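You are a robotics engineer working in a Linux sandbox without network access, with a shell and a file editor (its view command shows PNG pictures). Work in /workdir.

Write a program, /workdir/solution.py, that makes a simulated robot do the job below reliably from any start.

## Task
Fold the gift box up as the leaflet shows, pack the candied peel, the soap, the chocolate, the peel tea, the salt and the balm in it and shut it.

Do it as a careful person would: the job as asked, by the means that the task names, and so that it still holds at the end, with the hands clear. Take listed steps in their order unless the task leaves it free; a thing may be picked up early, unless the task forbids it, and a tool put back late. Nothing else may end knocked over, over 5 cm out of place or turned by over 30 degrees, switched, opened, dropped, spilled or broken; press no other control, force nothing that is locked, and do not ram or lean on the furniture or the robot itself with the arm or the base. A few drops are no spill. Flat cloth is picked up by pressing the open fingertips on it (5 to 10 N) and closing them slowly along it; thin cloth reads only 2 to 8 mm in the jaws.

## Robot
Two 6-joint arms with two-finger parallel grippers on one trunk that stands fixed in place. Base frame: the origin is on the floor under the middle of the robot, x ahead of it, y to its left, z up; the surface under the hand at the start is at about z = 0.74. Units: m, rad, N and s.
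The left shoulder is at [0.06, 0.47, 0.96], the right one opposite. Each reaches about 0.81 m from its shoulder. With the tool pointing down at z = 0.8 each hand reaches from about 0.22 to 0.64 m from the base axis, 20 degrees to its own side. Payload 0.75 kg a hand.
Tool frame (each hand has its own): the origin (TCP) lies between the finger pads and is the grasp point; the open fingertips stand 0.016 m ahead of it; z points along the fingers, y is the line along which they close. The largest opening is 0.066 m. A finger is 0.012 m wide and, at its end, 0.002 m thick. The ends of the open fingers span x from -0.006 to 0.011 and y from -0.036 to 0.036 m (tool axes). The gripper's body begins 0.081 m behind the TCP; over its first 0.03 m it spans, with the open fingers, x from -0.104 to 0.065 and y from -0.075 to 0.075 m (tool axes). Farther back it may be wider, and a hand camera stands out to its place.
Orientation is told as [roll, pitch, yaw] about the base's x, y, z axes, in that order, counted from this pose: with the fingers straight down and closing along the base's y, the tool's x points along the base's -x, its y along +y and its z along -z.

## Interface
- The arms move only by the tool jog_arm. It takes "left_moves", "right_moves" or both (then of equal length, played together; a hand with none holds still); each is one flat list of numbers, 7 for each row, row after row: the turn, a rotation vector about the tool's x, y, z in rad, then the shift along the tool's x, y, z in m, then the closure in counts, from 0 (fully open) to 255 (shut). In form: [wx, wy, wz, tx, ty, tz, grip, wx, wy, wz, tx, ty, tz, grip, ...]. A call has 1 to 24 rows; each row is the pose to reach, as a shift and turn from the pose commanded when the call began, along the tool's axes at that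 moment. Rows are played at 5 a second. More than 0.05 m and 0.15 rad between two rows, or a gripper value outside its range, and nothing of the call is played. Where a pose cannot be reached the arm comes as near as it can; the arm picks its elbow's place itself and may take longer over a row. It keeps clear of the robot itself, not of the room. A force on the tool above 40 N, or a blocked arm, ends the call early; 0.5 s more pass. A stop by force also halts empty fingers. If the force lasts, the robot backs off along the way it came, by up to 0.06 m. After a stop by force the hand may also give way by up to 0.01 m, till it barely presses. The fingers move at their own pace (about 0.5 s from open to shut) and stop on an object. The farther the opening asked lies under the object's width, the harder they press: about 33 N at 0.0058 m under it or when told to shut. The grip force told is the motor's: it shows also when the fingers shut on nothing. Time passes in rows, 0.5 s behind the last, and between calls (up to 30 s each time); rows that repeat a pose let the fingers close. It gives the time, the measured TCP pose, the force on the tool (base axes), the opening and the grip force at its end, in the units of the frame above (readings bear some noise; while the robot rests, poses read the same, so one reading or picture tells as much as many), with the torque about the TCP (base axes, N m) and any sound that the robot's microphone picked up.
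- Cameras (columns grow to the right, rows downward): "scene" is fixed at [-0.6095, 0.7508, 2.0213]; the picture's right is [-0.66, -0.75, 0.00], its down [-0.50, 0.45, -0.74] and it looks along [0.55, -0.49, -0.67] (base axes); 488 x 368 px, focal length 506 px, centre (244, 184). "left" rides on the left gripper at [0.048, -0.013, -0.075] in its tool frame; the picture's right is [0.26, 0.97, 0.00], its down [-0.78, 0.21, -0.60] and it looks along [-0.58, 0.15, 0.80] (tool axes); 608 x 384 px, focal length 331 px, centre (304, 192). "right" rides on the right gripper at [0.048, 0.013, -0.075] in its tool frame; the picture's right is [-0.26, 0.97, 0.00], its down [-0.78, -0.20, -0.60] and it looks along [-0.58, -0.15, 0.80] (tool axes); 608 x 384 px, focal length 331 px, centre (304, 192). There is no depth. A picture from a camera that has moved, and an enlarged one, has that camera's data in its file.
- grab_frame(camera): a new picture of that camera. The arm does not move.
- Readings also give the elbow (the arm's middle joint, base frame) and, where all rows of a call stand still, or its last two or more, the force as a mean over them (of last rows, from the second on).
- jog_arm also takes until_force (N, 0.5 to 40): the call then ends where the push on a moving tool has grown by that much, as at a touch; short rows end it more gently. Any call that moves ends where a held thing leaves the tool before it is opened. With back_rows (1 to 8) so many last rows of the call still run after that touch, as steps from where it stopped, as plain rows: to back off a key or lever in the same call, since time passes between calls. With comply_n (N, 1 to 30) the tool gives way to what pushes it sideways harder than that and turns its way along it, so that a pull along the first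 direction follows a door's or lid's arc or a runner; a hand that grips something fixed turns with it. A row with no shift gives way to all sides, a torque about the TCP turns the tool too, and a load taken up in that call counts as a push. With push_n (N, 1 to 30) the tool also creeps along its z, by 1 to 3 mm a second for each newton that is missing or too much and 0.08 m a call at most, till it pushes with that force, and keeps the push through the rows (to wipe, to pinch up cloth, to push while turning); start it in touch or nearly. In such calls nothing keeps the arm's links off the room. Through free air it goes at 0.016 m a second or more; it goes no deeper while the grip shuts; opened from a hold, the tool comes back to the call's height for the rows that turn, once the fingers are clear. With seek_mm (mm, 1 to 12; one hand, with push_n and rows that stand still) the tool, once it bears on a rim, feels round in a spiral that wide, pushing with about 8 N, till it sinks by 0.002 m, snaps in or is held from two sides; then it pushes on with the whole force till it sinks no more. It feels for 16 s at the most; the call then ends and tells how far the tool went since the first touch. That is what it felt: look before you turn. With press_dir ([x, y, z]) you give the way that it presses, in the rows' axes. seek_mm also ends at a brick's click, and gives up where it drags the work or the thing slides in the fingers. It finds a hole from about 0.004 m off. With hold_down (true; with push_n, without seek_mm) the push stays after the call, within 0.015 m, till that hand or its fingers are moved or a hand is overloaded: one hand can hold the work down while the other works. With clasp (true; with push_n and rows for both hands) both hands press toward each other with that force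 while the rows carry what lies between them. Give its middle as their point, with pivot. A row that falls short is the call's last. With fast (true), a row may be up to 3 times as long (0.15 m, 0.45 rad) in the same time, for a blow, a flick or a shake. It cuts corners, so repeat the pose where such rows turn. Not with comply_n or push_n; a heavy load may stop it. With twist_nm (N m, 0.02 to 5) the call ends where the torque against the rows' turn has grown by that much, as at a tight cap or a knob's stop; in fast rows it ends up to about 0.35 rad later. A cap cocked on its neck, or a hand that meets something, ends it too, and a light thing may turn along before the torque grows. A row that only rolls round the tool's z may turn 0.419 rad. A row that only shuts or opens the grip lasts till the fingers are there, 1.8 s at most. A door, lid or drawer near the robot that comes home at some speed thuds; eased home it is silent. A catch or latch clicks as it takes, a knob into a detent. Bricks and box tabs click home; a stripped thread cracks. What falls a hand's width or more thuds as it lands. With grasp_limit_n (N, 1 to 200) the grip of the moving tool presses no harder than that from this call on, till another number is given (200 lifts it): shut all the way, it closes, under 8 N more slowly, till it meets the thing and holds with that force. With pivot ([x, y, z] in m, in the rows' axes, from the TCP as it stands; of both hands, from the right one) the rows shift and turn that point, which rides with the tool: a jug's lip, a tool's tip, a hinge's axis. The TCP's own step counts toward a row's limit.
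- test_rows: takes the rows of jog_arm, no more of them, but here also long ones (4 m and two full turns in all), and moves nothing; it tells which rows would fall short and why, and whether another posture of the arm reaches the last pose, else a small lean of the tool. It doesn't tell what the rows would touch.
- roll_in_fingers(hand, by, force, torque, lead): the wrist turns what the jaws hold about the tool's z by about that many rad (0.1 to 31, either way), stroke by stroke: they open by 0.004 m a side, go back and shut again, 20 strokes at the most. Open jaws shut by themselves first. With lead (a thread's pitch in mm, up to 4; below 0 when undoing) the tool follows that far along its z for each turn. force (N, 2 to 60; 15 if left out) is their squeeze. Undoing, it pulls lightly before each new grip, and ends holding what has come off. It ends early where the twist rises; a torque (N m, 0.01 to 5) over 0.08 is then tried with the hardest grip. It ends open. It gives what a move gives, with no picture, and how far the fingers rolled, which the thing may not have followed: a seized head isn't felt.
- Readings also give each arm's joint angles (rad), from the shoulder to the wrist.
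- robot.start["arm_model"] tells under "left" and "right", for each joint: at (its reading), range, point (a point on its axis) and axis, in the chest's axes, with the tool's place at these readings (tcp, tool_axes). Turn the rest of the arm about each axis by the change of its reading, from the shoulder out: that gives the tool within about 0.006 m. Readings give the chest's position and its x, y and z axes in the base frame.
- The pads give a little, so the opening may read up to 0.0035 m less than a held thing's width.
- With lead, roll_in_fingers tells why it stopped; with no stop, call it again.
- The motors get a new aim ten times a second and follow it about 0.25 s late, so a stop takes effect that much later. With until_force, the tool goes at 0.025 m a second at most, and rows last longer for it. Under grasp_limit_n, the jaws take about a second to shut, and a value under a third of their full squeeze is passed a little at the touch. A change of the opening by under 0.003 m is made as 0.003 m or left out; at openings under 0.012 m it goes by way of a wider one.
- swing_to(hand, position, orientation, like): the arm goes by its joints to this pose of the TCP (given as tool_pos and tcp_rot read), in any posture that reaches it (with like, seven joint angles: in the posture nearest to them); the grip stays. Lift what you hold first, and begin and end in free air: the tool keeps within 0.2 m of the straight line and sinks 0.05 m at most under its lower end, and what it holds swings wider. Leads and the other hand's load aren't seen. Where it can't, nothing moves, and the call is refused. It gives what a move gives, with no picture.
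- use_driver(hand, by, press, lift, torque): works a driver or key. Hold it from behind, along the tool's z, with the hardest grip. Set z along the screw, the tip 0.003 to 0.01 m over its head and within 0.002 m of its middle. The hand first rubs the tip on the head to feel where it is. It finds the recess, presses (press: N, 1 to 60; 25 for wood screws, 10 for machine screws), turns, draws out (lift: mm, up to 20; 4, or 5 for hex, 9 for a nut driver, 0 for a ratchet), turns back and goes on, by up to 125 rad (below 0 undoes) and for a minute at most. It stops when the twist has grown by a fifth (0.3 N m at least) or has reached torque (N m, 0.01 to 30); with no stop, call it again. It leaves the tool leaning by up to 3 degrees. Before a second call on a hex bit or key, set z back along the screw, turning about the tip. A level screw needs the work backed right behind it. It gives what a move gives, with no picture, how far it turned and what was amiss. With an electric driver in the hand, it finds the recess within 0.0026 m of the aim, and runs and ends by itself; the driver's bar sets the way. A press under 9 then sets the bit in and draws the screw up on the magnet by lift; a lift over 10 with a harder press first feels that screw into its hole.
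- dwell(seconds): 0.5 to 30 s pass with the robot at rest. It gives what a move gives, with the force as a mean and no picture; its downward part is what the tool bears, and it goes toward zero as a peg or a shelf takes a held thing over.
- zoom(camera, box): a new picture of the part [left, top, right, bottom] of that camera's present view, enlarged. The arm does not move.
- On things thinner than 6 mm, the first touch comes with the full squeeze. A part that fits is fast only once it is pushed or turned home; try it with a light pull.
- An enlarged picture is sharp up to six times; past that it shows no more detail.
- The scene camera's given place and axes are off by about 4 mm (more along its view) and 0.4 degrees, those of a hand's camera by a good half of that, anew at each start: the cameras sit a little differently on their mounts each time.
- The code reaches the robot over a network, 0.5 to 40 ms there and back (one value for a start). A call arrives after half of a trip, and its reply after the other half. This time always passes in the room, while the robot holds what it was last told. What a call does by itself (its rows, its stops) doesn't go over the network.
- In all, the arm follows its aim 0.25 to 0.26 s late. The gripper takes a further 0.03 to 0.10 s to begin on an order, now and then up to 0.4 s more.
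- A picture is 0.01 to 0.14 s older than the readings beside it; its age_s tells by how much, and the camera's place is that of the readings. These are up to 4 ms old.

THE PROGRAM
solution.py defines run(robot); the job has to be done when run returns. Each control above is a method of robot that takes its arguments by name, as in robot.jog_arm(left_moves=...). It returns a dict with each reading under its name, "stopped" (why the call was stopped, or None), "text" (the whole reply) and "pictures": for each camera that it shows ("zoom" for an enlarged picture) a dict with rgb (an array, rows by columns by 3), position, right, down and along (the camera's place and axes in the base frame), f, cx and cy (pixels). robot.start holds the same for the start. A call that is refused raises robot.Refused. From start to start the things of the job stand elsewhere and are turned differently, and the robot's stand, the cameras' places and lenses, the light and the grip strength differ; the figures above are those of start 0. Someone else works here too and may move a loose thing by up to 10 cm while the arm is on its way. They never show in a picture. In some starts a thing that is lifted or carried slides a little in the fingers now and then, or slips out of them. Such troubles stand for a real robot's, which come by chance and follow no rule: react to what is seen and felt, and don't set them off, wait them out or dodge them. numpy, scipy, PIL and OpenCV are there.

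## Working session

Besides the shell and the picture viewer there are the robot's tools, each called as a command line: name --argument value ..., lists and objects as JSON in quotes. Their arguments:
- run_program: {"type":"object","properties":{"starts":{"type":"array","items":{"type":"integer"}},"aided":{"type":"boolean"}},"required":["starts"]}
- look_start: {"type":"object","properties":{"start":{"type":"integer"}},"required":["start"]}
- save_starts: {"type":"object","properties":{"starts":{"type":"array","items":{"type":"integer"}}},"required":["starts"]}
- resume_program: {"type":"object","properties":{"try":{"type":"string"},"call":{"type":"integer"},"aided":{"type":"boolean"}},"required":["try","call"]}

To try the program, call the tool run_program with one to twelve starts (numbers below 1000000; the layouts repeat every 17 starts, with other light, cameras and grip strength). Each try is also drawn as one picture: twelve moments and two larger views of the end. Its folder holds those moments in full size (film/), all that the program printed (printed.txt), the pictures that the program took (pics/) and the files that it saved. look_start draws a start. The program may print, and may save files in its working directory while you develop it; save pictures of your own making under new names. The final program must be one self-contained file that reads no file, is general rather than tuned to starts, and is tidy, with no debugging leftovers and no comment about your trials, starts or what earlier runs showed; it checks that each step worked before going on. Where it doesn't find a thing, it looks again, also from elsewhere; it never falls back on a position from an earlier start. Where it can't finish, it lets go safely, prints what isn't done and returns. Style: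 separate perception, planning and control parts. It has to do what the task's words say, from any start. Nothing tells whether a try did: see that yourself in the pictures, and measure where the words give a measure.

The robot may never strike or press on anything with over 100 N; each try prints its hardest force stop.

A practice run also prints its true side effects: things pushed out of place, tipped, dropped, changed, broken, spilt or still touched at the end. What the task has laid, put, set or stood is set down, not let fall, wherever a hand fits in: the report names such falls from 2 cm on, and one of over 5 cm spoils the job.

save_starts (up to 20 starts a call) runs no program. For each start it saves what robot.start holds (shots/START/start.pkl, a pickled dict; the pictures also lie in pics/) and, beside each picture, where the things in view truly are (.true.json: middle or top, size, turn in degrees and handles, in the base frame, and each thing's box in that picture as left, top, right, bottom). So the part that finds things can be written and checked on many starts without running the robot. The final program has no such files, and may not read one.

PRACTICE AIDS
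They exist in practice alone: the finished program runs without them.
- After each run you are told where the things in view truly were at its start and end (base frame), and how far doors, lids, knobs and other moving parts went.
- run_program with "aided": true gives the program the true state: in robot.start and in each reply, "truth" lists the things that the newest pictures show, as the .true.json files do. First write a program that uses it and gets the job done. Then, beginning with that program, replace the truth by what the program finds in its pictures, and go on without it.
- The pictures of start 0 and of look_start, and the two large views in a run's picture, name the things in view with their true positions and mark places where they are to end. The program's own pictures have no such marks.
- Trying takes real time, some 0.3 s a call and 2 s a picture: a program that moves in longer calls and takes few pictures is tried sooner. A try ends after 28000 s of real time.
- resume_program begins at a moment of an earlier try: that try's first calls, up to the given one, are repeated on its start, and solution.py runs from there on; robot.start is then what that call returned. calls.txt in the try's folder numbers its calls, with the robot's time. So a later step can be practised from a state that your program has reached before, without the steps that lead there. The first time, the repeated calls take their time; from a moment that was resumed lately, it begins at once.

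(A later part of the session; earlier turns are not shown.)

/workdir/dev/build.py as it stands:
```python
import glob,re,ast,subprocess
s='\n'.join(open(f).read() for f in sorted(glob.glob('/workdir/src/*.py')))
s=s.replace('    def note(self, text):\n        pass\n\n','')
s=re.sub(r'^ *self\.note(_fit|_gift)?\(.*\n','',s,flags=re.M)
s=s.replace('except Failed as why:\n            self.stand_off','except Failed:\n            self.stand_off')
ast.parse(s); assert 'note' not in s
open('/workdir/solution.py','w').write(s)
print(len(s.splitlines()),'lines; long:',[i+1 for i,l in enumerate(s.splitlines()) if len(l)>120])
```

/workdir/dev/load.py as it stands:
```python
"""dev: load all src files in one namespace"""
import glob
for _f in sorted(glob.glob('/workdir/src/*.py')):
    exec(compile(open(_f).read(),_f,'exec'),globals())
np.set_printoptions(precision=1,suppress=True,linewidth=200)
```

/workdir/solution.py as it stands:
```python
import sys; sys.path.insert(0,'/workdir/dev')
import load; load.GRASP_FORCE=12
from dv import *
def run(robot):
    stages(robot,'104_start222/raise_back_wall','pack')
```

resume_program --try "104_start222" --call 815 --aided true

```text
start 222: the program ran to its end; ended at 1599 s after 234 calls; force stops 1, the hardest at 40 N; side effects: none; picture: runs/108_start222/film.png
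truly, at the start (base frame, m): gift box middle [0.421, 0.021, 0.741], turned 11.0 degrees; candied peel middle [0.346, -0.233, 0.749], turned -97.0 degrees; gift box inside top [0.421, 0.022, 0.743], turned 11.0 degrees; soap middle [0.449, -0.249, 0.749], turned -114.0 degrees; chocolate middle [0.554, -0.25, 0.748], turned -62.0 degrees; peel tea middle [0.351, -0.367, 0.749], turned -64.0 degrees; salt middle [0.451, -0.364, 0.749], turned -63.0 degrees; balm middle [0.546, -0.335, 0.748], turned -86.0 degrees; gift box left side middle [0.299, -0.003, 0.741], turned to 0.0 degrees (shut 90.0, open 0.0); gift box left back ear middle [0.279, 0.103, 0.741], turned to 0.0 degrees (shut 90.0, open 0.0); gift box left front ear middle [0.32, -0.109, 0.741], turned to -0.0 degrees (shut 90.0, open 0.0); gift box back wall middle [0.4, 0.128, 0.741], turned to -0.0 degrees (shut 90.0, open 0.0); gift box front wall middle [0.442, -0.087, 0.741], turned to -0.0 degrees (shut 90.0, open 0.0); gift box left lid wing middle [0.269, 0.212, 0.741], turned to 0.0 degrees (shut 90.0, open 0.0); gift box wall top middle [0.448, -0.117, 0.741], turned to -0.0 degrees (shut 90.0, open 0.0); gift box inner wall middle [0.453, -0.147, 0.741], turned to -0.0 degrees (shut 90.0, open 0.0)
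truly, at the end (base frame, m): gift box middle [0.36, -0.026, 0.741], turned -1.0 degrees; candied peel middle [0.416, -0.053, 0.752], turned 180.0 degrees; gift box inside top [0.36, -0.025, 0.743], turned -1.0 degrees; soap middle [0.304, -0.05, 0.752], turned 179.0 degrees; chocolate middle [0.361, 0.006, 0.751], turned -1.0 degrees; peel tea middle [0.417, 0.004, 0.752], turned -103.0 degrees; salt middle [0.304, 0.005, 0.752], turned -79.0 degrees; balm middle [0.358, -0.051, 0.751], turned -132.0 degrees; gift box wall top middle [0.359, -0.105, 0.797], turned to 80.0 degrees (shut 90.0, open 0.0); gift box lid flap middle [0.363, 0.182, 0.921], turned to 58.7 degrees (shut 90.0, open 0.0); gift box left front ear middle [0.291, -0.104, 0.77], turned to 89.6 degrees (shut 90.0, open 0.0); gift box inner wall middle [0.359, -0.101, 0.771], turned to 99.1 degrees (shut 90.0, open 0.0); gift box front wall middle [0.359, -0.108, 0.769], turned to 89.6 degrees (shut 90.0, open 0.0); gift box left side middle [0.263, -0.025, 0.769], turned to 88.8 degrees (shut 90.0, open 0.0); gift box right front ear middle [0.426, -0.106, 0.769], turned to 89.6 degrees (shut 90.0, open 0.0); gift box left back ear middle [0.293, 0.055, 0.77], turned to 85.3 degrees (shut 90.0, open 0.0)
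truly, parts that move: gift box left side turns from 90 (shut) to 0 (open) degrees: 0 at the start, 0 to 148 on the way, 88.8 at the end; gift box left back ear turns from 90 (shut) to 0 (open) degrees: 0 at the start, -27.8 to 155.4 on the way, 85.3 at the end; gift box left front ear turns from 90 (shut) to 0 (open) degrees: -0 at the start, -27.8 to 155.7 on the way, 89.6 at the end; gift box back wall turns from 90 (shut) to 0 (open) degrees: -0 at the start, -1.1 to 90.5 on the way, 42.2 at the end; gift box front wall turns from 90 (shut) to 0 (open) degrees: -0 at the start, -2.8 to 90.5 on the way, 89.6 at the end; gift box left lid wing turns from 90 (shut) to 0 (open) degrees: 0 at the start, 0 to 155.2 on the way, 91.3 at the end; gift box wall top turns from 90 (shut) to 0 (open) degrees: -0 at the start, -0.2 to 81.7 on the way, 80 at the end; gift box inner wall turns from 90 (shut) to 0 (open) degrees: -0 at the start, -0 to 132.6 on the way, 99.1 at the end
```

```bash
cd /workdir && sed -E 's/ (RS|LS|RBE|LBE|RFE|LFE|FW|WT|IW|RW|LW|FLAP|BW|LID)=[-0-9.]+//g; s/ +/ /g' runs/108_start222/log.txt | grep -E "MISS|glance|picked|STOP|CKPT" | cut -c1-110
```

```text
[829] glance candied peel far=[ 346.9 -228.7] near=[ 347.5 -229.4] true=[0.346, -0.233, 0.749]
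[837] picked: R w=40.9 sq=10 F=5 e=[-0.6 -1.2 -1.5] | 
[859] glance soap far=[ 450.5 -242.6] near=[ 450.7 -242.7] true=[0.449, -0.249, 0.749]
[867] picked: R w=39.4 sq=10 F=3 e=[-0.3 0.8 -0.5] | 
[883] glance chocolate far=[ 555.1 -243.6] near=[ 556.3 -241.3] true=[0.554, -0.25, 0.748]
[887] picked: R w=41.5 sq=9 F=3 e=[ 0.2 -1.5 -1.7] | 
 STOP 888 stopped in row 4 (right hand): the held thing left the tool; the commanded pose is now the
[892] MISSED the gift slipped out of the fingers: (360.0,-23.2,0.3) sh=0.96 | box [0.36, -0.027, 0.741] y-1 t0
[911] glance chocolate far=[ 554.7 -242.3] near=[ 556.1 -239.3] true=[0.554, -0.247, 0.748]
[923] picked: R w=41.5 sq=10 F=11 e=[2.8 0.1 1.7] | 
[943] glance peel tea far=[ 354.4 -363.7] near=[ 354. -362.9] true=[0.351, -0.367, 0.749]
 STOP 950 stopped in row 3 (right hand): the force on the tool passed its limit at 40 N (the reading
[951] MISSED the right hand met something: (359.7,-23.5,0.3) sh=0.96 | box [0.36, -0.027, 0.741] y-1 t0
[971] glance peel tea far=[ 341.2 -410.2] near=[ 341.1 -410.8] true=[0.338, -0.414, 0.749]
[981] picked: R w=45.0 sq=10 F=4 e=[-2.1 -0.7 -0.8] | 
[1000] glance salt far=[ 454.1 -359.1] near=[ 454.1 -358.9] true=[0.451, -0.364, 0.749]
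[1010] picked: R w=45.0 sq=10 F=1 e=[ 0.1 0.1 -0.6] | 
[1028] glance balm far=[ 548. -328.7] near=[ 548.9 -328.8] true=[0.546, -0.335, 0.748]
[1035] picked: R w=43.1 sq=10 F=6 e=[1.4 0.4 1. ] | 
CKPT pack 1049 box [0.36, -0.026, 0.741] y-1 t0
```

```bash
cd /workdir && python3 dev/build.py && python3 dev/unused.py | grep -v "default never overridden"; grep -n -i "truth\|debug\|open(\|pickle\|print(" solution.py; rm -rf src_v6; cp -r src src_v6; cp solution.py dev/final_v6.py
```

```text
1995 lines; long: []
unused top run
default never used pose p
1873:                    print(f"The {name} is no longer on the table, but its label was not seen in the box.")
1991:        print("The box is folded, packed and shut.")
1993:        print(f"Stopped because {why}. Not done: {', '.join(left)}.")
```

run_program --starts '[300,301,302,303,304,305,306,307,308,309,310,311]'

```text
start 300: the program ran to its end; ended at 1637 s after 1046 calls; force stops 0; side effects: none; picture: runs/109_start300/film.png
truly, at the start (base frame, m): gift box middle [0.399, 0.06, 0.741], turned 14.0 degrees; candied peel middle [0.353, -0.23, 0.749], turned -71.0 degrees; gift box inside top [0.398, 0.061, 0.743], turned 14.0 degrees; soap middle [0.479, -0.242, 0.749], turned -123.0 degrees; peel tea middle [0.299, -0.372, 0.749], turned -97.0 degrees; salt middle [0.419, -0.365, 0.749], turned -114.0 degrees; balm middle [0.607, -0.331, 0.748], turned -76.0 degrees; gift box left side middle [0.278, 0.029, 0.741], turned to 0.0 degrees (shut 90.0, open 0.0); gift box front wall middle [0.426, -0.046, 0.741], turned to -0.0 degrees (shut 90.0, open 0.0); gift box left front ear middle [0.305, -0.075, 0.741], turned to -0.0 degrees (shut 90.0, open 0.0); gift box wall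 top middle [0.433, -0.076, 0.741], turned to -0.0 degrees (shut 90.0, open 0.0); gift box inner wall middle [0.441, -0.106, 0.741], turned to -0.0 degrees (shut 90.0, open 0.0); gift box back wall middle [0.372, 0.166, 0.741], turned to -0.0 degrees (shut 90.0, open 0.0); gift box left back ear middle [0.252, 0.133, 0.741], turned to 0.0 degrees (shut 90.0, open 0.0); gift box right side middle [0.519, 0.09, 0.741], turned to 0.0 degrees (shut 90.0, open 0.0); gift box right front ear middle [0.545, -0.014, 0.741], turned to -0.0 degrees (shut 90.0, open 0.0)
truly, at the end (base frame, m): gift box middle [0.363, -0.016, 0.741], turned 0.0 degrees; candied peel middle [0.421, -0.041, 0.752], turned -179.0 degrees; gift box inside top [0.363, -0.014, 0.743], turned 0.0 degrees; soap middle [0.313, -0.046, 0.752], turned -177.0 degrees; chocolate middle [0.364, 0.018, 0.751], turned -180.0 degrees; peel tea middle [0.421, 0.016, 0.752], turned -162.0 degrees; salt middle [0.308, 0.011, 0.752], turned -130.0 degrees; balm middle [0.362, -0.038, 0.751], turned -120.0 degrees; gift box wall top middle [0.364, -0.094, 0.797], turned to 81.0 degrees (shut 90.0, open 0.0); gift box front wall middle [0.364, -0.097, 0.769], turned to 89.6 degrees (shut 90.0, open 0.0); gift box inner wall middle [0.364, -0.09, 0.77], turned to 98.1 degrees (shut 90.0, open 0.0); gift box back wall middle [0.363, 0.067, 0.769], turned to 87.8 degrees (shut 90.0, open 0.0); gift box left back ear middle [0.295, 0.062, 0.769], turned to 89.7 degrees (shut 90.0, open 0.0); gift box right back ear middle [0.43, 0.063, 0.769], turned to 89.7 degrees (shut 90.0, open 0.0); gift box lid middle [0.363, -0.008, 0.795], turned to 93.5 degrees (shut 90.0, open 0.0); gift box left side middle [0.266, -0.016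, 0.769], turned to 89.5 degrees (shut 90.0, open 0.0)
truly, parts that move: gift box left side turns from 90 (shut) to 0 (open) degrees: 0 at the start, 0 to 148.5 on the way, 89.5 at the end; gift box front wall turns from 90 (shut) to 0 (open) degrees: -0 at the start, -4.2 to 90.5 on the way, 89.6 at the end; gift box left front ear turns from 90 (shut) to 0 (open) degrees: -0 at the start, -28.7 to 155.5 on the way, 89.6 at the end; gift box wall top turns from 90 (shut) to 0 (open) degrees: -0 at the start, -0.1 to 82.7 on the way, 81 at the end; gift box inner wall turns from 90 (shut) to 0 (open) degrees: -0 at the start, -0 to 130.7 on the way, 98.1 at the end; gift box back wall turns from 90 (shut) to 0 (open) degrees: -0 at the start, -1 to 90.5 on the way, 87.8 at the end; gift box left back ear turns from 90 (shut) to 0 (open) degrees: 0 at the start, -29.2 to 154.8 on the way, 89.7 at the end; gift box right side turns from 90 (shut) to 0 (open) degrees: 0 at the start, 0 to 152.6 on the way, 88.9 at the end
The box is folded, packed and shut.

start 301: the program ran to its end; ended at 1646 s after 1059 calls; force stops 0; side effects: none; picture: runs/109_start301/film.png
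truly, at the start (base frame, m): gift box middle [0.421, 0.048, 0.741], turned 34.0 degrees; candied peel middle [0.304, -0.248, 0.749], turned -97.0 degrees; gift box inside top [0.42, 0.049, 0.743], turned 34.0 degrees; soap middle [0.474, -0.271, 0.749], turned -92.0 degrees; chocolate middle [0.569, -0.226, 0.748], turned -63.0 degrees; peel tea middle [0.312, -0.329, 0.749], turned -111.0 degrees; salt middle [0.436, -0.361, 0.749], turned -113.0 degrees; balm middle [0.533, -0.36, 0.748], turned -56.0 degrees; gift box left side middle [0.318, -0.021, 0.741], turned to 0.0 degrees (shut 90.0, open 0.0); gift box left back ear middle [0.258, 0.068, 0.741], turned to 0.0 degrees (shut 90.0, open 0.0); gift box back wall middle [0.36, 0.139, 0.741], turned to -0.0 degrees (shut 90.0, open 0.0); gift box left front ear middle [0.378, -0.111, 0.741], turned to -0.0 degrees (shut 90.0, open 0.0); gift box front wall middle [0.482, -0.043, 0.741], turned to -0.0 degrees (shut 90.0, open 0.0); gift box wall top middle [0.499, -0.068, 0.741], turned to -0.0 degrees (shut 90.0, open 0.0); gift box inner wall middle [0.516, -0.094, 0.741], turned to -0.0 degrees (shut 90.0, open 0.0); gift box right side middle [0.524, 0.117, 0.741], turned to 0.0 degrees (shut 90.0, open 0.0)
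truly, at the end (base frame, m): gift box middle [0.368, -0.023, 0.741], turned 0.0 degrees; candied peel middle [0.424, -0.049, 0.752], turned -180.0 degrees; gift box inside top [0.368, -0.021, 0.743], turned 0.0 degrees; soap middle [0.314, -0.049, 0.752], turned -179.0 degrees; chocolate middle [0.366, 0.011, 0.751], turned 0.0 degrees; peel tea middle [0.426, 0.009, 0.752], turned -81.0 degrees; salt middle [0.31, 0.008, 0.752], turned -131.0 degrees; balm middle [0.371, -0.046, 0.751], turned -66.0 degrees; gift box wall top middle [0.367, -0.101, 0.797], turned to 79.3 degrees (shut 90.0, open 0.0); gift box front wall middle [0.367, -0.104, 0.769], turned to 89.6 degrees (shut 90.0, open 0.0); gift box inner wall middle [0.368, -0.097, 0.771], turned to 99.8 degrees (shut 90.0, open 0.0); gift box back wall middle [0.368, 0.06, 0.769], turned to 87.8 degrees (shut 90.0, open 0.0); gift box left back ear middle [0.301, 0.056, 0.769], turned to 89.8 degrees (shut 90.0, open 0.0); gift box right back ear middle [0.436, 0.055, 0.769], turned to 89.7 degrees (shut 90.0, open 0.0); gift box lid middle [0.368, -0.015, 0.794], turned to 93.7 degrees (shut 90.0, open 0.0); gift box left side middle [0.271, -0.022, 0.769], turned to 89.5 degrees (shut 90.0, open 0.0)
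truly, parts that move: gift box left side turns from 90 (shut) to 0 (open) degrees: 0 at the start, 0 to 148 on the way, 89.5 at the end; gift box left back ear turns from 90 (shut) to 0 (open) degrees: 0 at the start, -27.8 to 155.5 on the way, 89.8 at the end; gift box back wall turns from 90 (shut) to 0 (open) degrees: -0 at the start, -0.5 to 90.5 on the way, 87.8 at the end; gift box left front ear turns from 90 (shut) to 0 (open) degrees: -0 at the start, -27.8 to 155.4 on the way, 89.6 at the end; gift box front wall turns from 90 (shut) to 0 (open) degrees: -0 at the start, -2.3 to 90.6 on the way, 89.6 at the end; gift box wall top turns from 90 (shut) to 0 (open) degrees: -0 at the start, -0.2 to 80.7 on the way, 79.3 at the end; gift box inner wall turns from 90 (shut) to 0 (open) degrees: -0 at the start, -0 to 129.9 on the way, 99.8 at the end; gift box right side turns from 90 (shut) to 0 (open) degrees: 0 at the start, 0 to 150.4 on the way, 88.8 at the end
The box is folded, packed and shut.

start 302: the program ran to its end; ended at 1609 s after 998 calls; force stops 0; side effects: none; picture: runs/109_start302/film.png
truly, at the start (base frame, m): gift box middle [0.395, 0.057, 0.741], turned -19.0 degrees; candied peel middle [0.309, -0.191, 0.749], turned -110.0 degrees; gift box inside top [0.396, 0.059, 0.743], turned -19.0 degrees; soap middle [0.437, -0.241, 0.749], turned -74.0 degrees; chocolate middle [0.509, -0.238, 0.748], turned -64.0 degrees; peel tea middle [0.384, -0.36, 0.749], turned -59.0 degrees; salt middle [0.473, -0.399, 0.749], turned -68.0 degrees; balm middle [0.543, -0.327, 0.748], turned -88.0 degrees; gift box left front ear middle [0.243, -0.003, 0.741], turned to -0.0 degrees (shut 90.0, open 0.0); gift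 box left side middle [0.278, 0.098, 0.741], turned to 0.0 degrees (shut 90.0, open 0.0); gift box front wall middle [0.359, -0.046, 0.741], turned to -0.0 degrees (shut 90.0, open 0.0); gift box wall top middle [0.349, -0.075, 0.741], turned to -0.0 degrees (shut 90.0, open 0.0); gift box inner wall middle [0.339, -0.104, 0.741], turned to -0.0 degrees (shut 90.0, open 0.0); gift box left back ear middle [0.314, 0.2, 0.741], turned to 0.0 degrees (shut 90.0, open 0.0); gift box back wall middle [0.431, 0.16, 0.741], turned to -0.0 degrees (shut 90.0, open 0.0); gift box right front ear middle [0.477, -0.085, 0.741], turned to -0.0 degrees (shut 90.0, open 0.0)
truly, at the end (base frame, m): gift box middle [0.361, -0.019, 0.741], turned 1.0 degrees; candied peel middle [0.417, -0.045, 0.752], turned -177.0 degrees; gift box inside top [0.361, -0.017, 0.743], turned 1.0 degrees; soap middle [0.311, -0.047, 0.752], turned -176.0 degrees; chocolate middle [0.357, 0.012, 0.751], turned -179.0 degrees; peel tea middle [0.416, 0.013, 0.752], turned -45.0 degrees; salt middle [0.301, 0.008, 0.752], turned -77.0 degrees; balm middle [0.361, -0.045, 0.751], turned -103.0 degrees; gift box wall top middle [0.362, -0.097, 0.797], turned to 79.3 degrees (shut 90.0, open 0.0); gift box front wall middle [0.362, -0.101, 0.769], turned to 89.6 degrees (shut 90.0, open 0.0); gift box inner wall middle [0.362, -0.094, 0.771], turned to 99.8 degrees (shut 90.0, open 0.0); gift box back wall middle [0.36, 0.064, 0.769], turned to 87.8 degrees (shut 90.0, open 0.0); gift box left back ear middle [0.293, 0.059, 0.769], turned to 89.8 degrees (shut 90.0, open 0.0); gift box right back ear middle [0.427, 0.06, 0.769], turned to 89.8 degrees (shut 90.0, open 0.0); gift box lid middle [0.361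, -0.012, 0.794], turned to 94.0 degrees (shut 90.0, open 0.0); gift box left side middle [0.264, -0.02, 0.769], turned to 89.6 degrees (shut 90.0, open 0.0)
truly, parts that move: gift box left front ear turns from 90 (shut) to 0 (open) degrees: -0 at the start, -25.9 to 155 on the way, 89.6 at the end; gift box left side turns from 90 (shut) to 0 (open) degrees: 0 at the start, 0 to 147.1 on the way, 89.6 at the end; gift box front wall turns from 90 (shut) to 0 (open) degrees: -0 at the start, -5 to 90.6 on the way, 89.6 at the end; gift box wall top turns from 90 (shut) to 0 (open) degrees: -0 at the start, -0.1 to 81 on the way, 79.3 at the end; gift box inner wall turns from 90 (shut) to 0 (open) degrees: -0 at the start, -0 to 132.2 on the way, 99.8 at the end; gift box left back ear turns from 90 (shut) to 0 (open) degrees: 0 at the start, -26.2 to 154.8 on the way, 89.8 at the end; gift box back wall turns from 90 (shut) to 0 (open) degrees: -0 at the start, -1 to 90.5 on the way, 87.8 at the end; gift box right front ear turns from 90 (shut) to 0 (open) degrees: -0 at the start, -43.2 to 151.2 on the way, 89.6 at the end
The box is folded, packed and shut.

start 303: the program ran to its end; ended at 1754 s after 1109 calls; force stops 0; side effects: none; picture: runs/109_start303/film.png
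truly, at the start (base frame, m): gift box middle [0.449, 0.036, 0.741], turned 6.0 degrees; candied peel middle [0.337, -0.272, 0.749], turned -93.0 degrees; gift box inside top [0.449, 0.038, 0.743], turned 6.0 degrees; soap middle [0.433, -0.247, 0.749], turned -82.0 degrees; chocolate middle [0.549, -0.245, 0.748], turned -107.0 degrees; peel tea middle [0.297, -0.384, 0.749], turned -77.0 degrees; salt middle [0.418, -0.355, 0.749], turned -74.0 degrees; balm middle [0.594, -0.359, 0.748], turned -74.0 degrees; gift box left side middle [0.325, 0.024, 0.741], turned to 0.0 degrees (shut 90.0, open 0.0); gift box left front ear middle [0.336, -0.083, 0.741], turned to -0.0 degrees (shut 90.0, open 0.0); gift box front wall middle [0.46, -0.072, 0.741], turned to -0.0 degrees (shut 90.0, open 0.0); gift box left back ear middle [0.315, 0.131, 0.741], turned to 0.0 degrees (shut 90.0, open 0.0); gift box wall top middle [0.463, -0.103, 0.741], turned to -0.0 degrees (shut 90.0, open 0.0); gift box inner wall middle [0.466, -0.133, 0.741], turned to -0.0 degrees (shut 90.0, open 0.0); gift box back wall middle [0.438, 0.145, 0.741], turned to -0.0 degrees (shut 90.0, open 0.0); gift box right side middle [0.572, 0.049, 0.741], turned to 0.0 degrees (shut 90.0, open 0.0)
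truly, at the end (base frame, m): gift box middle [0.356, -0.018, 0.741], turned -2.0 degrees; candied peel middle [0.415, -0.045, 0.752], turned -179.0 degrees; gift box inside top [0.356, -0.017, 0.743], turned -2.0 degrees; soap middle [0.299, -0.045, 0.752], turned 178.0 degrees; chocolate middle [0.358, 0.015, 0.751], turned 178.0 degrees; peel tea middle [0.418, 0.011, 0.752], turned -22.0 degrees; salt middle [0.301, 0.013, 0.752], turned -92.0 degrees; gift box wall top middle [0.354, -0.097, 0.797], turned to 79.3 degrees (shut 90.0, open 0.0); gift box front wall middle [0.354, -0.1, 0.769], turned to 89.6 degrees (shut 90.0, open 0.0); gift box inner wall middle [0.354, -0.093, 0.771], turned to 99.9 degrees (shut 90.0, open 0.0); gift box back wall middle [0.359, 0.064, 0.769], turned to 87.8 degrees (shut 90.0, open 0.0); gift box left back ear middle [0.291, 0.062, 0.769], turned to 89.7 degrees (shut 90.0, open 0.0); gift box right back ear middle [0.426, 0.058, 0.769], turned to 89.8 degrees (shut 90.0, open 0.0); gift box lid middle [0.356, -0.011, 0.794], turned to 94.0 degrees (shut 90.0, open 0.0); gift box left side middle [0.259, -0.015, 0.769], turned to 89.6 degrees (shut 90.0, open 0.0); gift box right side middle [0.453, -0.021, 0.769], turned to 89.6 degrees (shut 90.0, open 0.0)
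truly, parts that move: gift box left side turns from 90 (shut) to 0 (open) degrees: 0 at the start, 0 to 147.9 on the way, 89.6 at the end; gift box left front ear turns from 90 (shut) to 0 (open) degrees: -0 at the start, -27.8 to 155 on the way, 89.6 at the end; gift box front wall turns from 90 (shut) to 0 (open) degrees: -0 at the start, -4 to 90.6 on the way, 89.6 at the end; gift box left back ear turns from 90 (shut) to 0 (open) degrees: 0 at the start, -27.8 to 155.2 on the way, 89.7 at the end; gift box wall top turns from 90 (shut) to 0 (open) degrees: -0 at the start, -0.4 to 80.7 on the way, 79.3 at the end; gift box inner wall turns from 90 (shut) to 0 (open) degrees: -0 at the start, -0 to 130.6 on the way, 99.9 at the end; gift box back wall turns from 90 (shut) to 0 (open) degrees: -0 at the start, -1.1 to 90.5 on the way, 87.8 at the end; gift box right side turns from 90 (shut) to 0 (open) degrees: 0 at the start, 0 to 151.6 on the way, 89.6 at the end
The box is folded, packed and shut.

start 304: the program ran to its end; ended at 673 s after 429 calls; force stops 0; side effects: none; picture: runs/109_start304/film.png
truly, at the start (base frame, m): gift box middle [0.409, 0.053, 0.741], turned -34.0 degrees; candied peel middle [0.326, -0.24, 0.749], turned -54.0 degrees; gift box inside top [0.41, 0.054, 0.743], turned -34.0 degrees; soap middle [0.411, -0.225, 0.749], turned -84.0 degrees; chocolate middle [0.552, -0.191, 0.748], turned -80.0 degrees; peel tea middle [0.384, -0.332, 0.749], turned -71.0 degrees; salt middle [0.457, -0.362, 0.749], turned -79.0 degrees; balm middle [0.539, -0.351, 0.748], turned -91.0 degrees; gift box front wall middle [0.347, -0.038, 0.741], turned to -0.0 degrees (shut 90.0, open 0.0); gift box wall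 top middle [0.33, -0.063, 0.741], turned to -0.0 degrees (shut 90.0, open 0.0); gift box left front ear middle [0.246, 0.033, 0.741], turned to -0.0 degrees (shut 90.0, open 0.0); gift box left side middle [0.306, 0.122, 0.741], turned to 0.0 degrees (shut 90.0, open 0.0); gift box inner wall middle [0.313, -0.088, 0.741], turned to -0.0 degrees (shut 90.0, open 0.0); gift box right front ear middle [0.451, -0.106, 0.741], turned to -0.0 degrees (shut 90.0, open 0.0); gift box right side middle [0.511, -0.017, 0.741], turned to 0.0 degrees (shut 90.0, open 0.0); gift box back wall middle [0.47, 0.143, 0.741], turned to -0.0 degrees (shut 90.0, open 0.0)
truly, at the end (base frame, m): gift box middle [0.366, 0.217, 0.742], turned 0.0 degrees; gift box inside top [0.366, 0.219, 0.743], turned 0.0 degrees; soap middle [0.411, -0.225, 0.749], turned -84.0 degrees; chocolate middle [0.552, -0.191, 0.748], turned -80.0 degrees; peel tea middle [0.384, -0.332, 0.749], turned -71.0 degrees; salt middle [0.457, -0.362, 0.749], turned -79.0 degrees; balm middle [0.539, -0.351, 0.748], turned -91.0 degrees; gift box left side middle [0.268, 0.217, 0.769], turned to 86.7 degrees (shut 90.0, open 0.0); gift box left back ear middle [0.265, 0.325, 0.769], turned to -6.5 degrees (shut 90.0, open 0.0); gift box inner wall middle [0.365, 0.046, 0.741], turned to 0.0 degrees (shut 90.0, open 0.0); gift box left front ear middle [0.263, 0.11, 0.769], turned to -8.8 degrees (shut 90.0, open 0.0); gift box wall top middle [0.366, 0.077, 0.742], turned to -0.0 degrees (shut 90.0, open 0.0); gift box back wall middle [0.367, 0.326, 0.741], turned to -0.0 degrees (shut 90.0, open 0.0); gift box front wall middle [0.366, 0.108, 0.742], turned to 0.0 degrees (shut 90.0, open 0.0); gift box right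 side middle [0.463, 0.216, 0.769], turned to 89.2 degrees (shut 90.0, open 0.0); gift box right back ear middle [0.472, 0.323, 0.769], turned to -17.4 degrees (shut 90.0, open 0.0)
truly, parts that move: gift box front wall turns from 90 (shut) to 0 (open) degrees: -0 at the start, -0 to 0.3 on the way, 0 at the end; gift box wall top turns from 90 (shut) to 0 (open) degrees: -0 at the start, -0 to 0.1 on the way, -0 at the end; gift box left front ear turns from 90 (shut) to 0 (open) degrees: -0 at the start, -21.4 to -0 on the way, -8.8 at the end; gift box left side turns from 90 (shut) to 0 (open) degrees: 0 at the start, 0 to 145.4 on the way, 86.7 at the end; gift box inner wall turns from 90 (shut) to 0 (open) degrees: -0 at the start, -0 to 0.1 on the way, 0 at the end; gift box right front ear turns from 90 (shut) to 0 (open) degrees: -0 at the start, -36.1 to 0.3 on the way, -17.2 at the end; gift box right side turns from 90 (shut) to 0 (open) degrees: 0 at the start, 0 to 150.1 on the way, 89.2 at the end; gift box back wall turns from 90 (shut) to 0 (open) degrees: -0 at the start, -0 to 0.1 on the way, -0 at the end
Stopped because the left back ear would not fold. Not done: folding the ears in, folding and locking the front wall, creasing the lid's wings and flap, raising the back wall, packing the gifts, shutting the lid.

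start 305: the program ran to its end; ended at 1755 s after 1169 calls; force stops 0; side effects: none; picture: runs/109_start305/film.png
truly, at the start (base frame, m): gift box middle [0.45, 0.056, 0.741], turned -10.0 degrees; candied peel middle [0.372, -0.277, 0.749], turned -108.0 degrees; gift box inside top [0.45, 0.058, 0.743], turned -10.0 degrees; soap middle [0.462, -0.286, 0.749], turned -101.0 degrees; chocolate middle [0.545, -0.204, 0.748], turned -91.0 degrees; peel tea middle [0.298, -0.327, 0.749], turned -92.0 degrees; salt middle [0.442, -0.394, 0.749], turned -105.0 degrees; balm middle [0.617, -0.294, 0.748], turned -106.0 degrees; gift box left front ear middle [0.309, -0.028, 0.741], turned to -0.0 degrees (shut 90.0, open 0.0); gift box left side middle [0.328, 0.077, 0.741], turned to 0.0 degrees (shut 90.0, open 0.0); gift box front wall middle [0.431, -0.052, 0.741], turned to -0.0 degrees (shut 90.0, open 0.0); gift box wall top middle [0.426, -0.082, 0.741], turned to -0.0 degrees (shut 90.0, open 0.0); gift box inner wall middle [0.42, -0.112, 0.741], turned to -0.0 degrees (shut 90.0, open 0.0); gift box left back ear middle [0.347, 0.183, 0.741], turned to 0.0 degrees (shut 90.0, open 0.0); gift box back wall middle [0.469, 0.164, 0.741], turned to -0.0 degrees (shut 90.0, open 0.0); gift box right front ear middle [0.553, -0.072, 0.741], turned to -0.0 degrees (shut 90.0, open 0.0)
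truly, at the end (base frame, m): gift box middle [0.358, -0.019, 0.741], turned 0.0 degrees; candied peel middle [0.414, -0.044, 0.752], turned -179.0 degrees; gift box inside top [0.358, -0.017, 0.743], turned 0.0 degrees; soap middle [0.308, -0.046, 0.752], turned -179.0 degrees; chocolate middle [0.359, 0.014, 0.751], turned 180.0 degrees; peel tea middle [0.415, 0.012, 0.752], turned -64.0 degrees; salt middle [0.304, 0.01, 0.752], turned -115.0 degrees; balm middle [0.358, -0.043, 0.751], turned -155.0 degrees; gift box wall top middle [0.358, -0.097, 0.797], turned to 80.9 degrees (shut 90.0, open 0.0); gift box front wall middle [0.358, -0.101, 0.769], turned to 89.6 degrees (shut 90.0, open 0.0); gift box inner wall middle [0.358, -0.094, 0.77], turned to 98.3 degrees (shut 90.0, open 0.0); gift box back wall middle [0.358, 0.064, 0.769], turned to 87.8 degrees (shut 90.0, open 0.0); gift box left back ear middle [0.291, 0.059, 0.769], turned to 89.7 degrees (shut 90.0, open 0.0); gift box right back ear middle [0.425, 0.059, 0.769], turned to 89.5 degrees (shut 90.0, open 0.0); gift box lid middle [0.358, -0.012, 0.795], turned to 93.7 degrees (shut 90.0, open 0.0); gift box left side middle [0.261, -0.019, 0.769], turned to 89.5 degrees (shut 90.0, open 0.0)
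truly, parts that move: gift box left front ear turns from 90 (shut) to 0 (open) degrees: -0 at the start, -24.2 to 155.9 on the way, 89.6 at the end; gift box left side turns from 90 (shut) to 0 (open) degrees: 0 at the start, 0 to 146.5 on the way, 89.5 at the end; gift box front wall turns from 90 (shut) to 0 (open) degrees: -0 at the start, -1.8 to 90.6 on the way, 89.6 at the end; gift box wall top turns from 90 (shut) to 0 (open) degrees: -0 at the start, -0.2 to 82.7 on the way, 80.9 at the end; gift box inner wall turns from 90 (shut) to 0 (open) degrees: -0 at the start, -0 to 134.2 on the way, 98.3 at the end; gift box left back ear turns from 90 (shut) to 0 (open) degrees: 0 at the start, -24.5 to 155.1 on the way, 89.7 at the end; gift box back wall turns from 90 (shut) to 0 (open) degrees: -0 at the start, -0.7 to 90.5 on the way, 87.8 at the end; gift box right front ear turns from 90 (shut) to 0 (open) degrees: -0 at the start, -45 to 154.3 on the way, 89.6 at the end
The balm is no longer on the table, but its label was not seen in the box.
The box is folded, packed and shut.

start 306: the program ran to its end; ended at 1727 s after 1071 calls; force stops 0; side effects: none; picture: runs/109_start306/film.png
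truly, at the start (base frame, m): gift box middle [0.389, 0.055, 0.741], turned 5.0 degrees; candied peel middle [0.307, -0.25, 0.749], turned -78.0 degrees; gift box inside top [0.389, 0.056, 0.743], turned 5.0 degrees; soap middle [0.458, -0.26, 0.749], turned -114.0 degrees; chocolate middle [0.572, -0.211, 0.748], turned -71.0 degrees; peel tea middle [0.346, -0.36, 0.749], turned -88.0 degrees; salt middle [0.421, -0.405, 0.749], turned -118.0 degrees; balm middle [0.502, -0.364, 0.748], turned -120.0 degrees; gift box left front ear middle [0.274, -0.063, 0.741], turned to -0.0 degrees (shut 90.0, open 0.0); gift box left side middle [0.265, 0.044, 0.741], turned to -0.0 degrees (shut 90.0, open 0.0); gift box front wall middle [0.398, -0.054, 0.741], turned to -0.0 degrees (shut 90.0, open 0.0); gift box wall top middle [0.401, -0.085, 0.741], turned to -0.0 degrees (shut 90.0, open 0.0); gift box inner wall middle [0.403, -0.115, 0.741], turned to -0.0 degrees (shut 90.0, open 0.0); gift box left back ear middle [0.256, 0.151, 0.741], turned to 0.0 degrees (shut 90.0, open 0.0); gift box back wall middle [0.38, 0.163, 0.741], turned to -0.0 degrees (shut 90.0, open 0.0); gift box right front ear middle [0.521, -0.042, 0.741], turned to -0.0 degrees (shut 90.0, open 0.0)
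truly, at the end (base frame, m): gift box middle [0.366, -0.02, 0.741], turned -1.0 degrees; candied peel middle [0.422, -0.047, 0.752], turned -180.0 degrees; gift box inside top [0.366, -0.018, 0.743], turned -1.0 degrees; soap middle [0.312, -0.045, 0.752], turned 179.0 degrees; chocolate middle [0.369, 0.013, 0.751], turned -1.0 degrees; peel tea middle [0.427, 0.009, 0.752], turned -50.0 degrees; salt middle [0.308, 0.01, 0.752], turned -157.0 degrees; balm middle [0.364, -0.043, 0.751], turned -135.0 degrees; gift box wall top middle [0.364, -0.098, 0.797], turned to 80.4 degrees (shut 90.0, open 0.0); gift box front wall middle [0.364, -0.101, 0.769], turned to 89.6 degrees (shut 90.0, open 0.0); gift box inner wall middle [0.364, -0.094, 0.771], turned to 98.7 degrees (shut 90.0, open 0.0); gift box back wall middle [0.368, 0.063, 0.769], turned to 87.8 degrees (shut 90.0, open 0.0); gift box left back ear middle [0.3, 0.06, 0.769], turned to 89.7 degrees (shut 90.0, open 0.0); gift box right back ear middle [0.435, 0.057, 0.769], turned to 89.7 degrees (shut 90.0, open 0.0); gift box lid middle [0.366, -0.013, 0.794], turned to 93.7 degrees (shut 90.0, open 0.0); gift box left side middle [0.269, -0.017, 0.769], turned to 89.5 degrees (shut 90.0, open 0.0)
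truly, parts that move: gift box left front ear turns from 90 (shut) to 0 (open) degrees: -0 at the start, -27.5 to 154.7 on the way, 89.6 at the end; gift box left side turns from 90 (shut) to 0 (open) degrees: -0 at the start, -0 to 147.6 on the way, 89.5 at the end; gift box front wall turns from 90 (shut) to 0 (open) degrees: -0 at the start, -2.5 to 90.5 on the way, 89.6 at the end; gift box wall top turns from 90 (shut) to 0 (open) degrees: -0 at the start, -0.2 to 81.9 on the way, 80.4 at the end; gift box inner wall turns from 90 (shut) to 0 (open) degrees: -0 at the start, -0 to 130 on the way, 98.7 at the end; gift box left back ear turns from 90 (shut) to 0 (open) degrees: 0 at the start, -27.8 to 155.5 on the way, 89.7 at the end; gift box back wall turns from 90 (shut) to 0 (open) degrees: -0 at the start, -1.1 to 90.5 on the way, 87.8 at the end; gift box right front ear turns from 90 (shut) to 0 (open) degrees: -0 at the start, -43.7 to 151 on the way, 89.6 at the end
The box is folded, packed and shut.

start 307: the program ran to its end; ended at 1896 s after 1231 calls; force stops 0; side effects: none; picture: runs/109_start307/film.png
truly, at the start (base frame, m): gift box middle [0.421, 0.021, 0.741], turned 11.0 degrees; candied peel middle [0.346, -0.233, 0.749], turned -97.0 degrees; gift box inside top [0.421, 0.022, 0.743], turned 11.0 degrees; soap middle [0.449, -0.249, 0.749], turned -114.0 degrees; chocolate middle [0.554, -0.25, 0.748], turned -62.0 degrees; peel tea middle [0.351, -0.367, 0.749], turned -64.0 degrees; salt middle [0.451, -0.364, 0.749], turned -63.0 degrees; balm middle [0.546, -0.335, 0.748], turned -86.0 degrees; gift box left side middle [0.299, -0.003, 0.741], turned to 0.0 degrees (shut 90.0, open 0.0); gift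 box left back ear middle [0.279, 0.103, 0.741], turned to 0.0 degrees (shut 90.0, open 0.0); gift box left front ear middle [0.32, -0.109, 0.741], turned to -0.0 degrees (shut 90.0, open 0.0); gift box back wall middle [0.4, 0.128, 0.741], turned to -0.0 degrees (shut 90.0, open 0.0); gift box front wall middle [0.442, -0.087, 0.741], turned to -0.0 degrees (shut 90.0, open 0.0); gift box wall top middle [0.448, -0.117, 0.741], turned to -0.0 degrees (shut 90.0, open 0.0); gift box left lid wing middle [0.269, 0.212, 0.741], turned to 0.0 degrees (shut 90.0, open 0.0); gift box inner wall middle [0.453, -0.147, 0.741], turned to -0.0 degrees (shut 90.0, open 0.0)
truly, at the end (base frame, m): gift box middle [0.359, -0.028, 0.741], turned -2.0 degrees; candied peel middle [0.412, -0.057, 0.752], turned 180.0 degrees; gift box inside top [0.359, -0.026, 0.743], turned -2.0 degrees; soap middle [0.304, -0.053, 0.752], turned 179.0 degrees; chocolate middle [0.361, 0.006, 0.751], turned -2.0 degrees; peel tea middle [0.421, 0.001, 0.752], turned -56.0 degrees; salt middle [0.3, 0.004, 0.752], turned -81.0 degrees; balm middle [0.357, -0.05, 0.751], turned -134.0 degrees; gift box wall top middle [0.356, -0.106, 0.797], turned to 78.8 degrees (shut 90.0, open 0.0); gift box front wall middle [0.356, -0.11, 0.769], turned to 89.6 degrees (shut 90.0, open 0.0); gift box inner wall middle [0.356, -0.102, 0.771], turned to 100.3 degrees (shut 90.0, open 0.0); gift box lid flap middle [0.356, -0.098, 0.77], turned to 86.3 degrees (shut 90.0, open 0.0); gift box back wall middle [0.362, 0.055, 0.769], turned to 87.8 degrees (shut 90.0, open 0.0); gift box left back ear middle [0.294, 0.053, 0.769], turned to 89.8 degrees (shut 90.0, open 0.0); gift box right back ear middle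 [0.429, 0.048, 0.769], turned to 89.8 degrees (shut 90.0, open 0.0); gift box lid middle [0.359, -0.021, 0.795], turned to 93.5 degrees (shut 90.0, open 0.0)
truly, parts that move: gift box left side turns from 90 (shut) to 0 (open) degrees: 0 at the start, 0 to 147.6 on the way, 89.5 at the end; gift box left back ear turns from 90 (shut) to 0 (open) degrees: 0 at the start, -27.8 to 155.5 on the way, 89.8 at the end; gift box left front ear turns from 90 (shut) to 0 (open) degrees: -0 at the start, -27.5 to 155.5 on the way, 89.6 at the end; gift box back wall turns from 90 (shut) to 0 (open) degrees: -0 at the start, -0.7 to 90.5 on the way, 87.8 at the end; gift box front wall turns from 90 (shut) to 0 (open) degrees: -0 at the start, -2.9 to 90.6 on the way, 89.6 at the end; gift box wall top turns from 90 (shut) to 0 (open) degrees: -0 at the start, -0.2 to 80.4 on the way, 78.8 at the end; gift box left lid wing turns from 90 (shut) to 0 (open) degrees: 0 at the start, 0 to 149.6 on the way, 88.1 at the end; gift box inner wall turns from 90 (shut) to 0 (open) degrees: -0 at the start, -0 to 131.2 on the way, 100.3 at the end
The box is folded, packed and shut.

start 308: the program ran to its end; ended at 606 s after 384 calls; force stops 0; side effects: none; picture: runs/109_start308/film.png
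truly, at the start (base frame, m): gift box middle [0.44, 0.025, 0.741], turned -17.0 degrees; candied peel middle [0.309, -0.199, 0.749], turned -111.0 degrees; gift box inside top [0.44, 0.027, 0.743], turned -17.0 degrees; soap middle [0.463, -0.271, 0.749], turned -102.0 degrees; chocolate middle [0.562, -0.198, 0.748], turned -105.0 degrees; peel tea middle [0.315, -0.298, 0.749], turned -112.0 degrees; salt middle [0.437, -0.386, 0.749], turned -81.0 degrees; balm middle [0.535, -0.369, 0.748], turned -60.0 degrees; gift box left side middle [0.321, 0.061, 0.741], turned to 0.0 degrees (shut 90.0, open 0.0); gift box left front ear middle [0.29, -0.042, 0.741], turned to -0.0 degrees (shut 90.0, open 0.0); gift box front wall middle [0.409, -0.079, 0.741], turned to -0.0 degrees (shut 90.0, open 0.0); gift box wall top middle [0.4, -0.109, 0.741], turned to -0.0 degrees (shut 90.0, open 0.0); gift box inner wall middle [0.391, -0.138, 0.741], turned to -0.0 degrees (shut 90.0, open 0.0); gift box left back ear middle [0.352, 0.164, 0.741], turned to 0.0 degrees (shut 90.0, open 0.0); gift box back wall middle [0.471, 0.13, 0.741], turned to -0.0 degrees (shut 90.0, open 0.0); gift box right side middle [0.559, -0.01, 0.741], turned to 0.0 degrees (shut 90.0, open 0.0)
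truly, at the end (base frame, m): gift box middle [0.363, 0.209, 0.742], turned 3.0 degrees; candied peel middle [0.309, -0.199, 0.749], turned -111.0 degrees; gift box inside top [0.363, 0.21, 0.743], turned 3.0 degrees; soap middle [0.463, -0.271, 0.749], turned -102.0 degrees; chocolate middle [0.562, -0.198, 0.748], turned -105.0 degrees; peel tea middle [0.315, -0.298, 0.749], turned -112.0 degrees; salt middle [0.437, -0.386, 0.749], turned -81.0 degrees; gift box left side middle [0.266, 0.204, 0.769], turned to 87.7 degrees (shut 90.0, open 0.0); gift box inner wall middle [0.371, 0.038, 0.741], turned to 0.0 degrees (shut 90.0, open 0.0); gift box left front ear middle [0.265, 0.097, 0.769], turned to -11.8 degrees (shut 90.0, open 0.0); gift box left back ear middle [0.256, 0.311, 0.769], turned to -8.9 degrees (shut 90.0, open 0.0); gift box wall top middle [0.37, 0.069, 0.742], turned to -0.0 degrees (shut 90.0, open 0.0); gift box front wall middle [0.369, 0.099, 0.742], turned to -0.0 degrees (shut 90.0, open 0.0); gift box back wall middle [0.358, 0.318, 0.741], turned to 0.0 degrees (shut 90.0, open 0.0); gift box right side middle [0.46, 0.213, 0.769], turned to 90.1 degrees (shut 90.0, open 0.0); gift box right back ear middle [0.465, 0.319, 0.769], turned to -20.8 degrees (shut 90.0, open 0.0)
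truly, parts that move: gift box left side turns from 90 (shut) to 0 (open) degrees: 0 at the start, 0 to 147.1 on the way, 87.7 at the end; gift box left front ear turns from 90 (shut) to 0 (open) degrees: -0 at the start, -26.3 to -0 on the way, -11.8 at the end; gift box front wall turns from 90 (shut) to 0 (open) degrees: -0 at the start, -0 to 0.1 on the way, -0 at the end; gift box wall top turns from 90 (shut) to 0 (open) degrees: -0 at the start, -0 to 0.2 on the way, -0 at the end; gift box inner wall turns from 90 (shut) to 0 (open) degrees: -0 at the start, -0 to 0.2 on the way, 0 at the end; gift box left back ear turns from 90 (shut) to 0 (open) degrees: 0 at the start, -26.6 to 0 on the way, -8.9 at the end; gift box back wall turns from 90 (shut) to 0 (open) degrees: -0 at the start, -0 to 0.1 on the way, 0 at the end; gift box right side turns from 90 (shut) to 0 (open) degrees: 0 at the start, 0 to 152 on the way, 90.1 at the end
Stopped because the left back ear would not fold. Not done: folding the ears in, folding and locking the front wall, creasing the lid's wings and flap, raising the back wall, packing the gifts, shutting the lid.

start 309: the program ran to its end; ended at 1638 s after 1042 calls; force stops 0; side effects: none; picture: runs/109_start309/film.png
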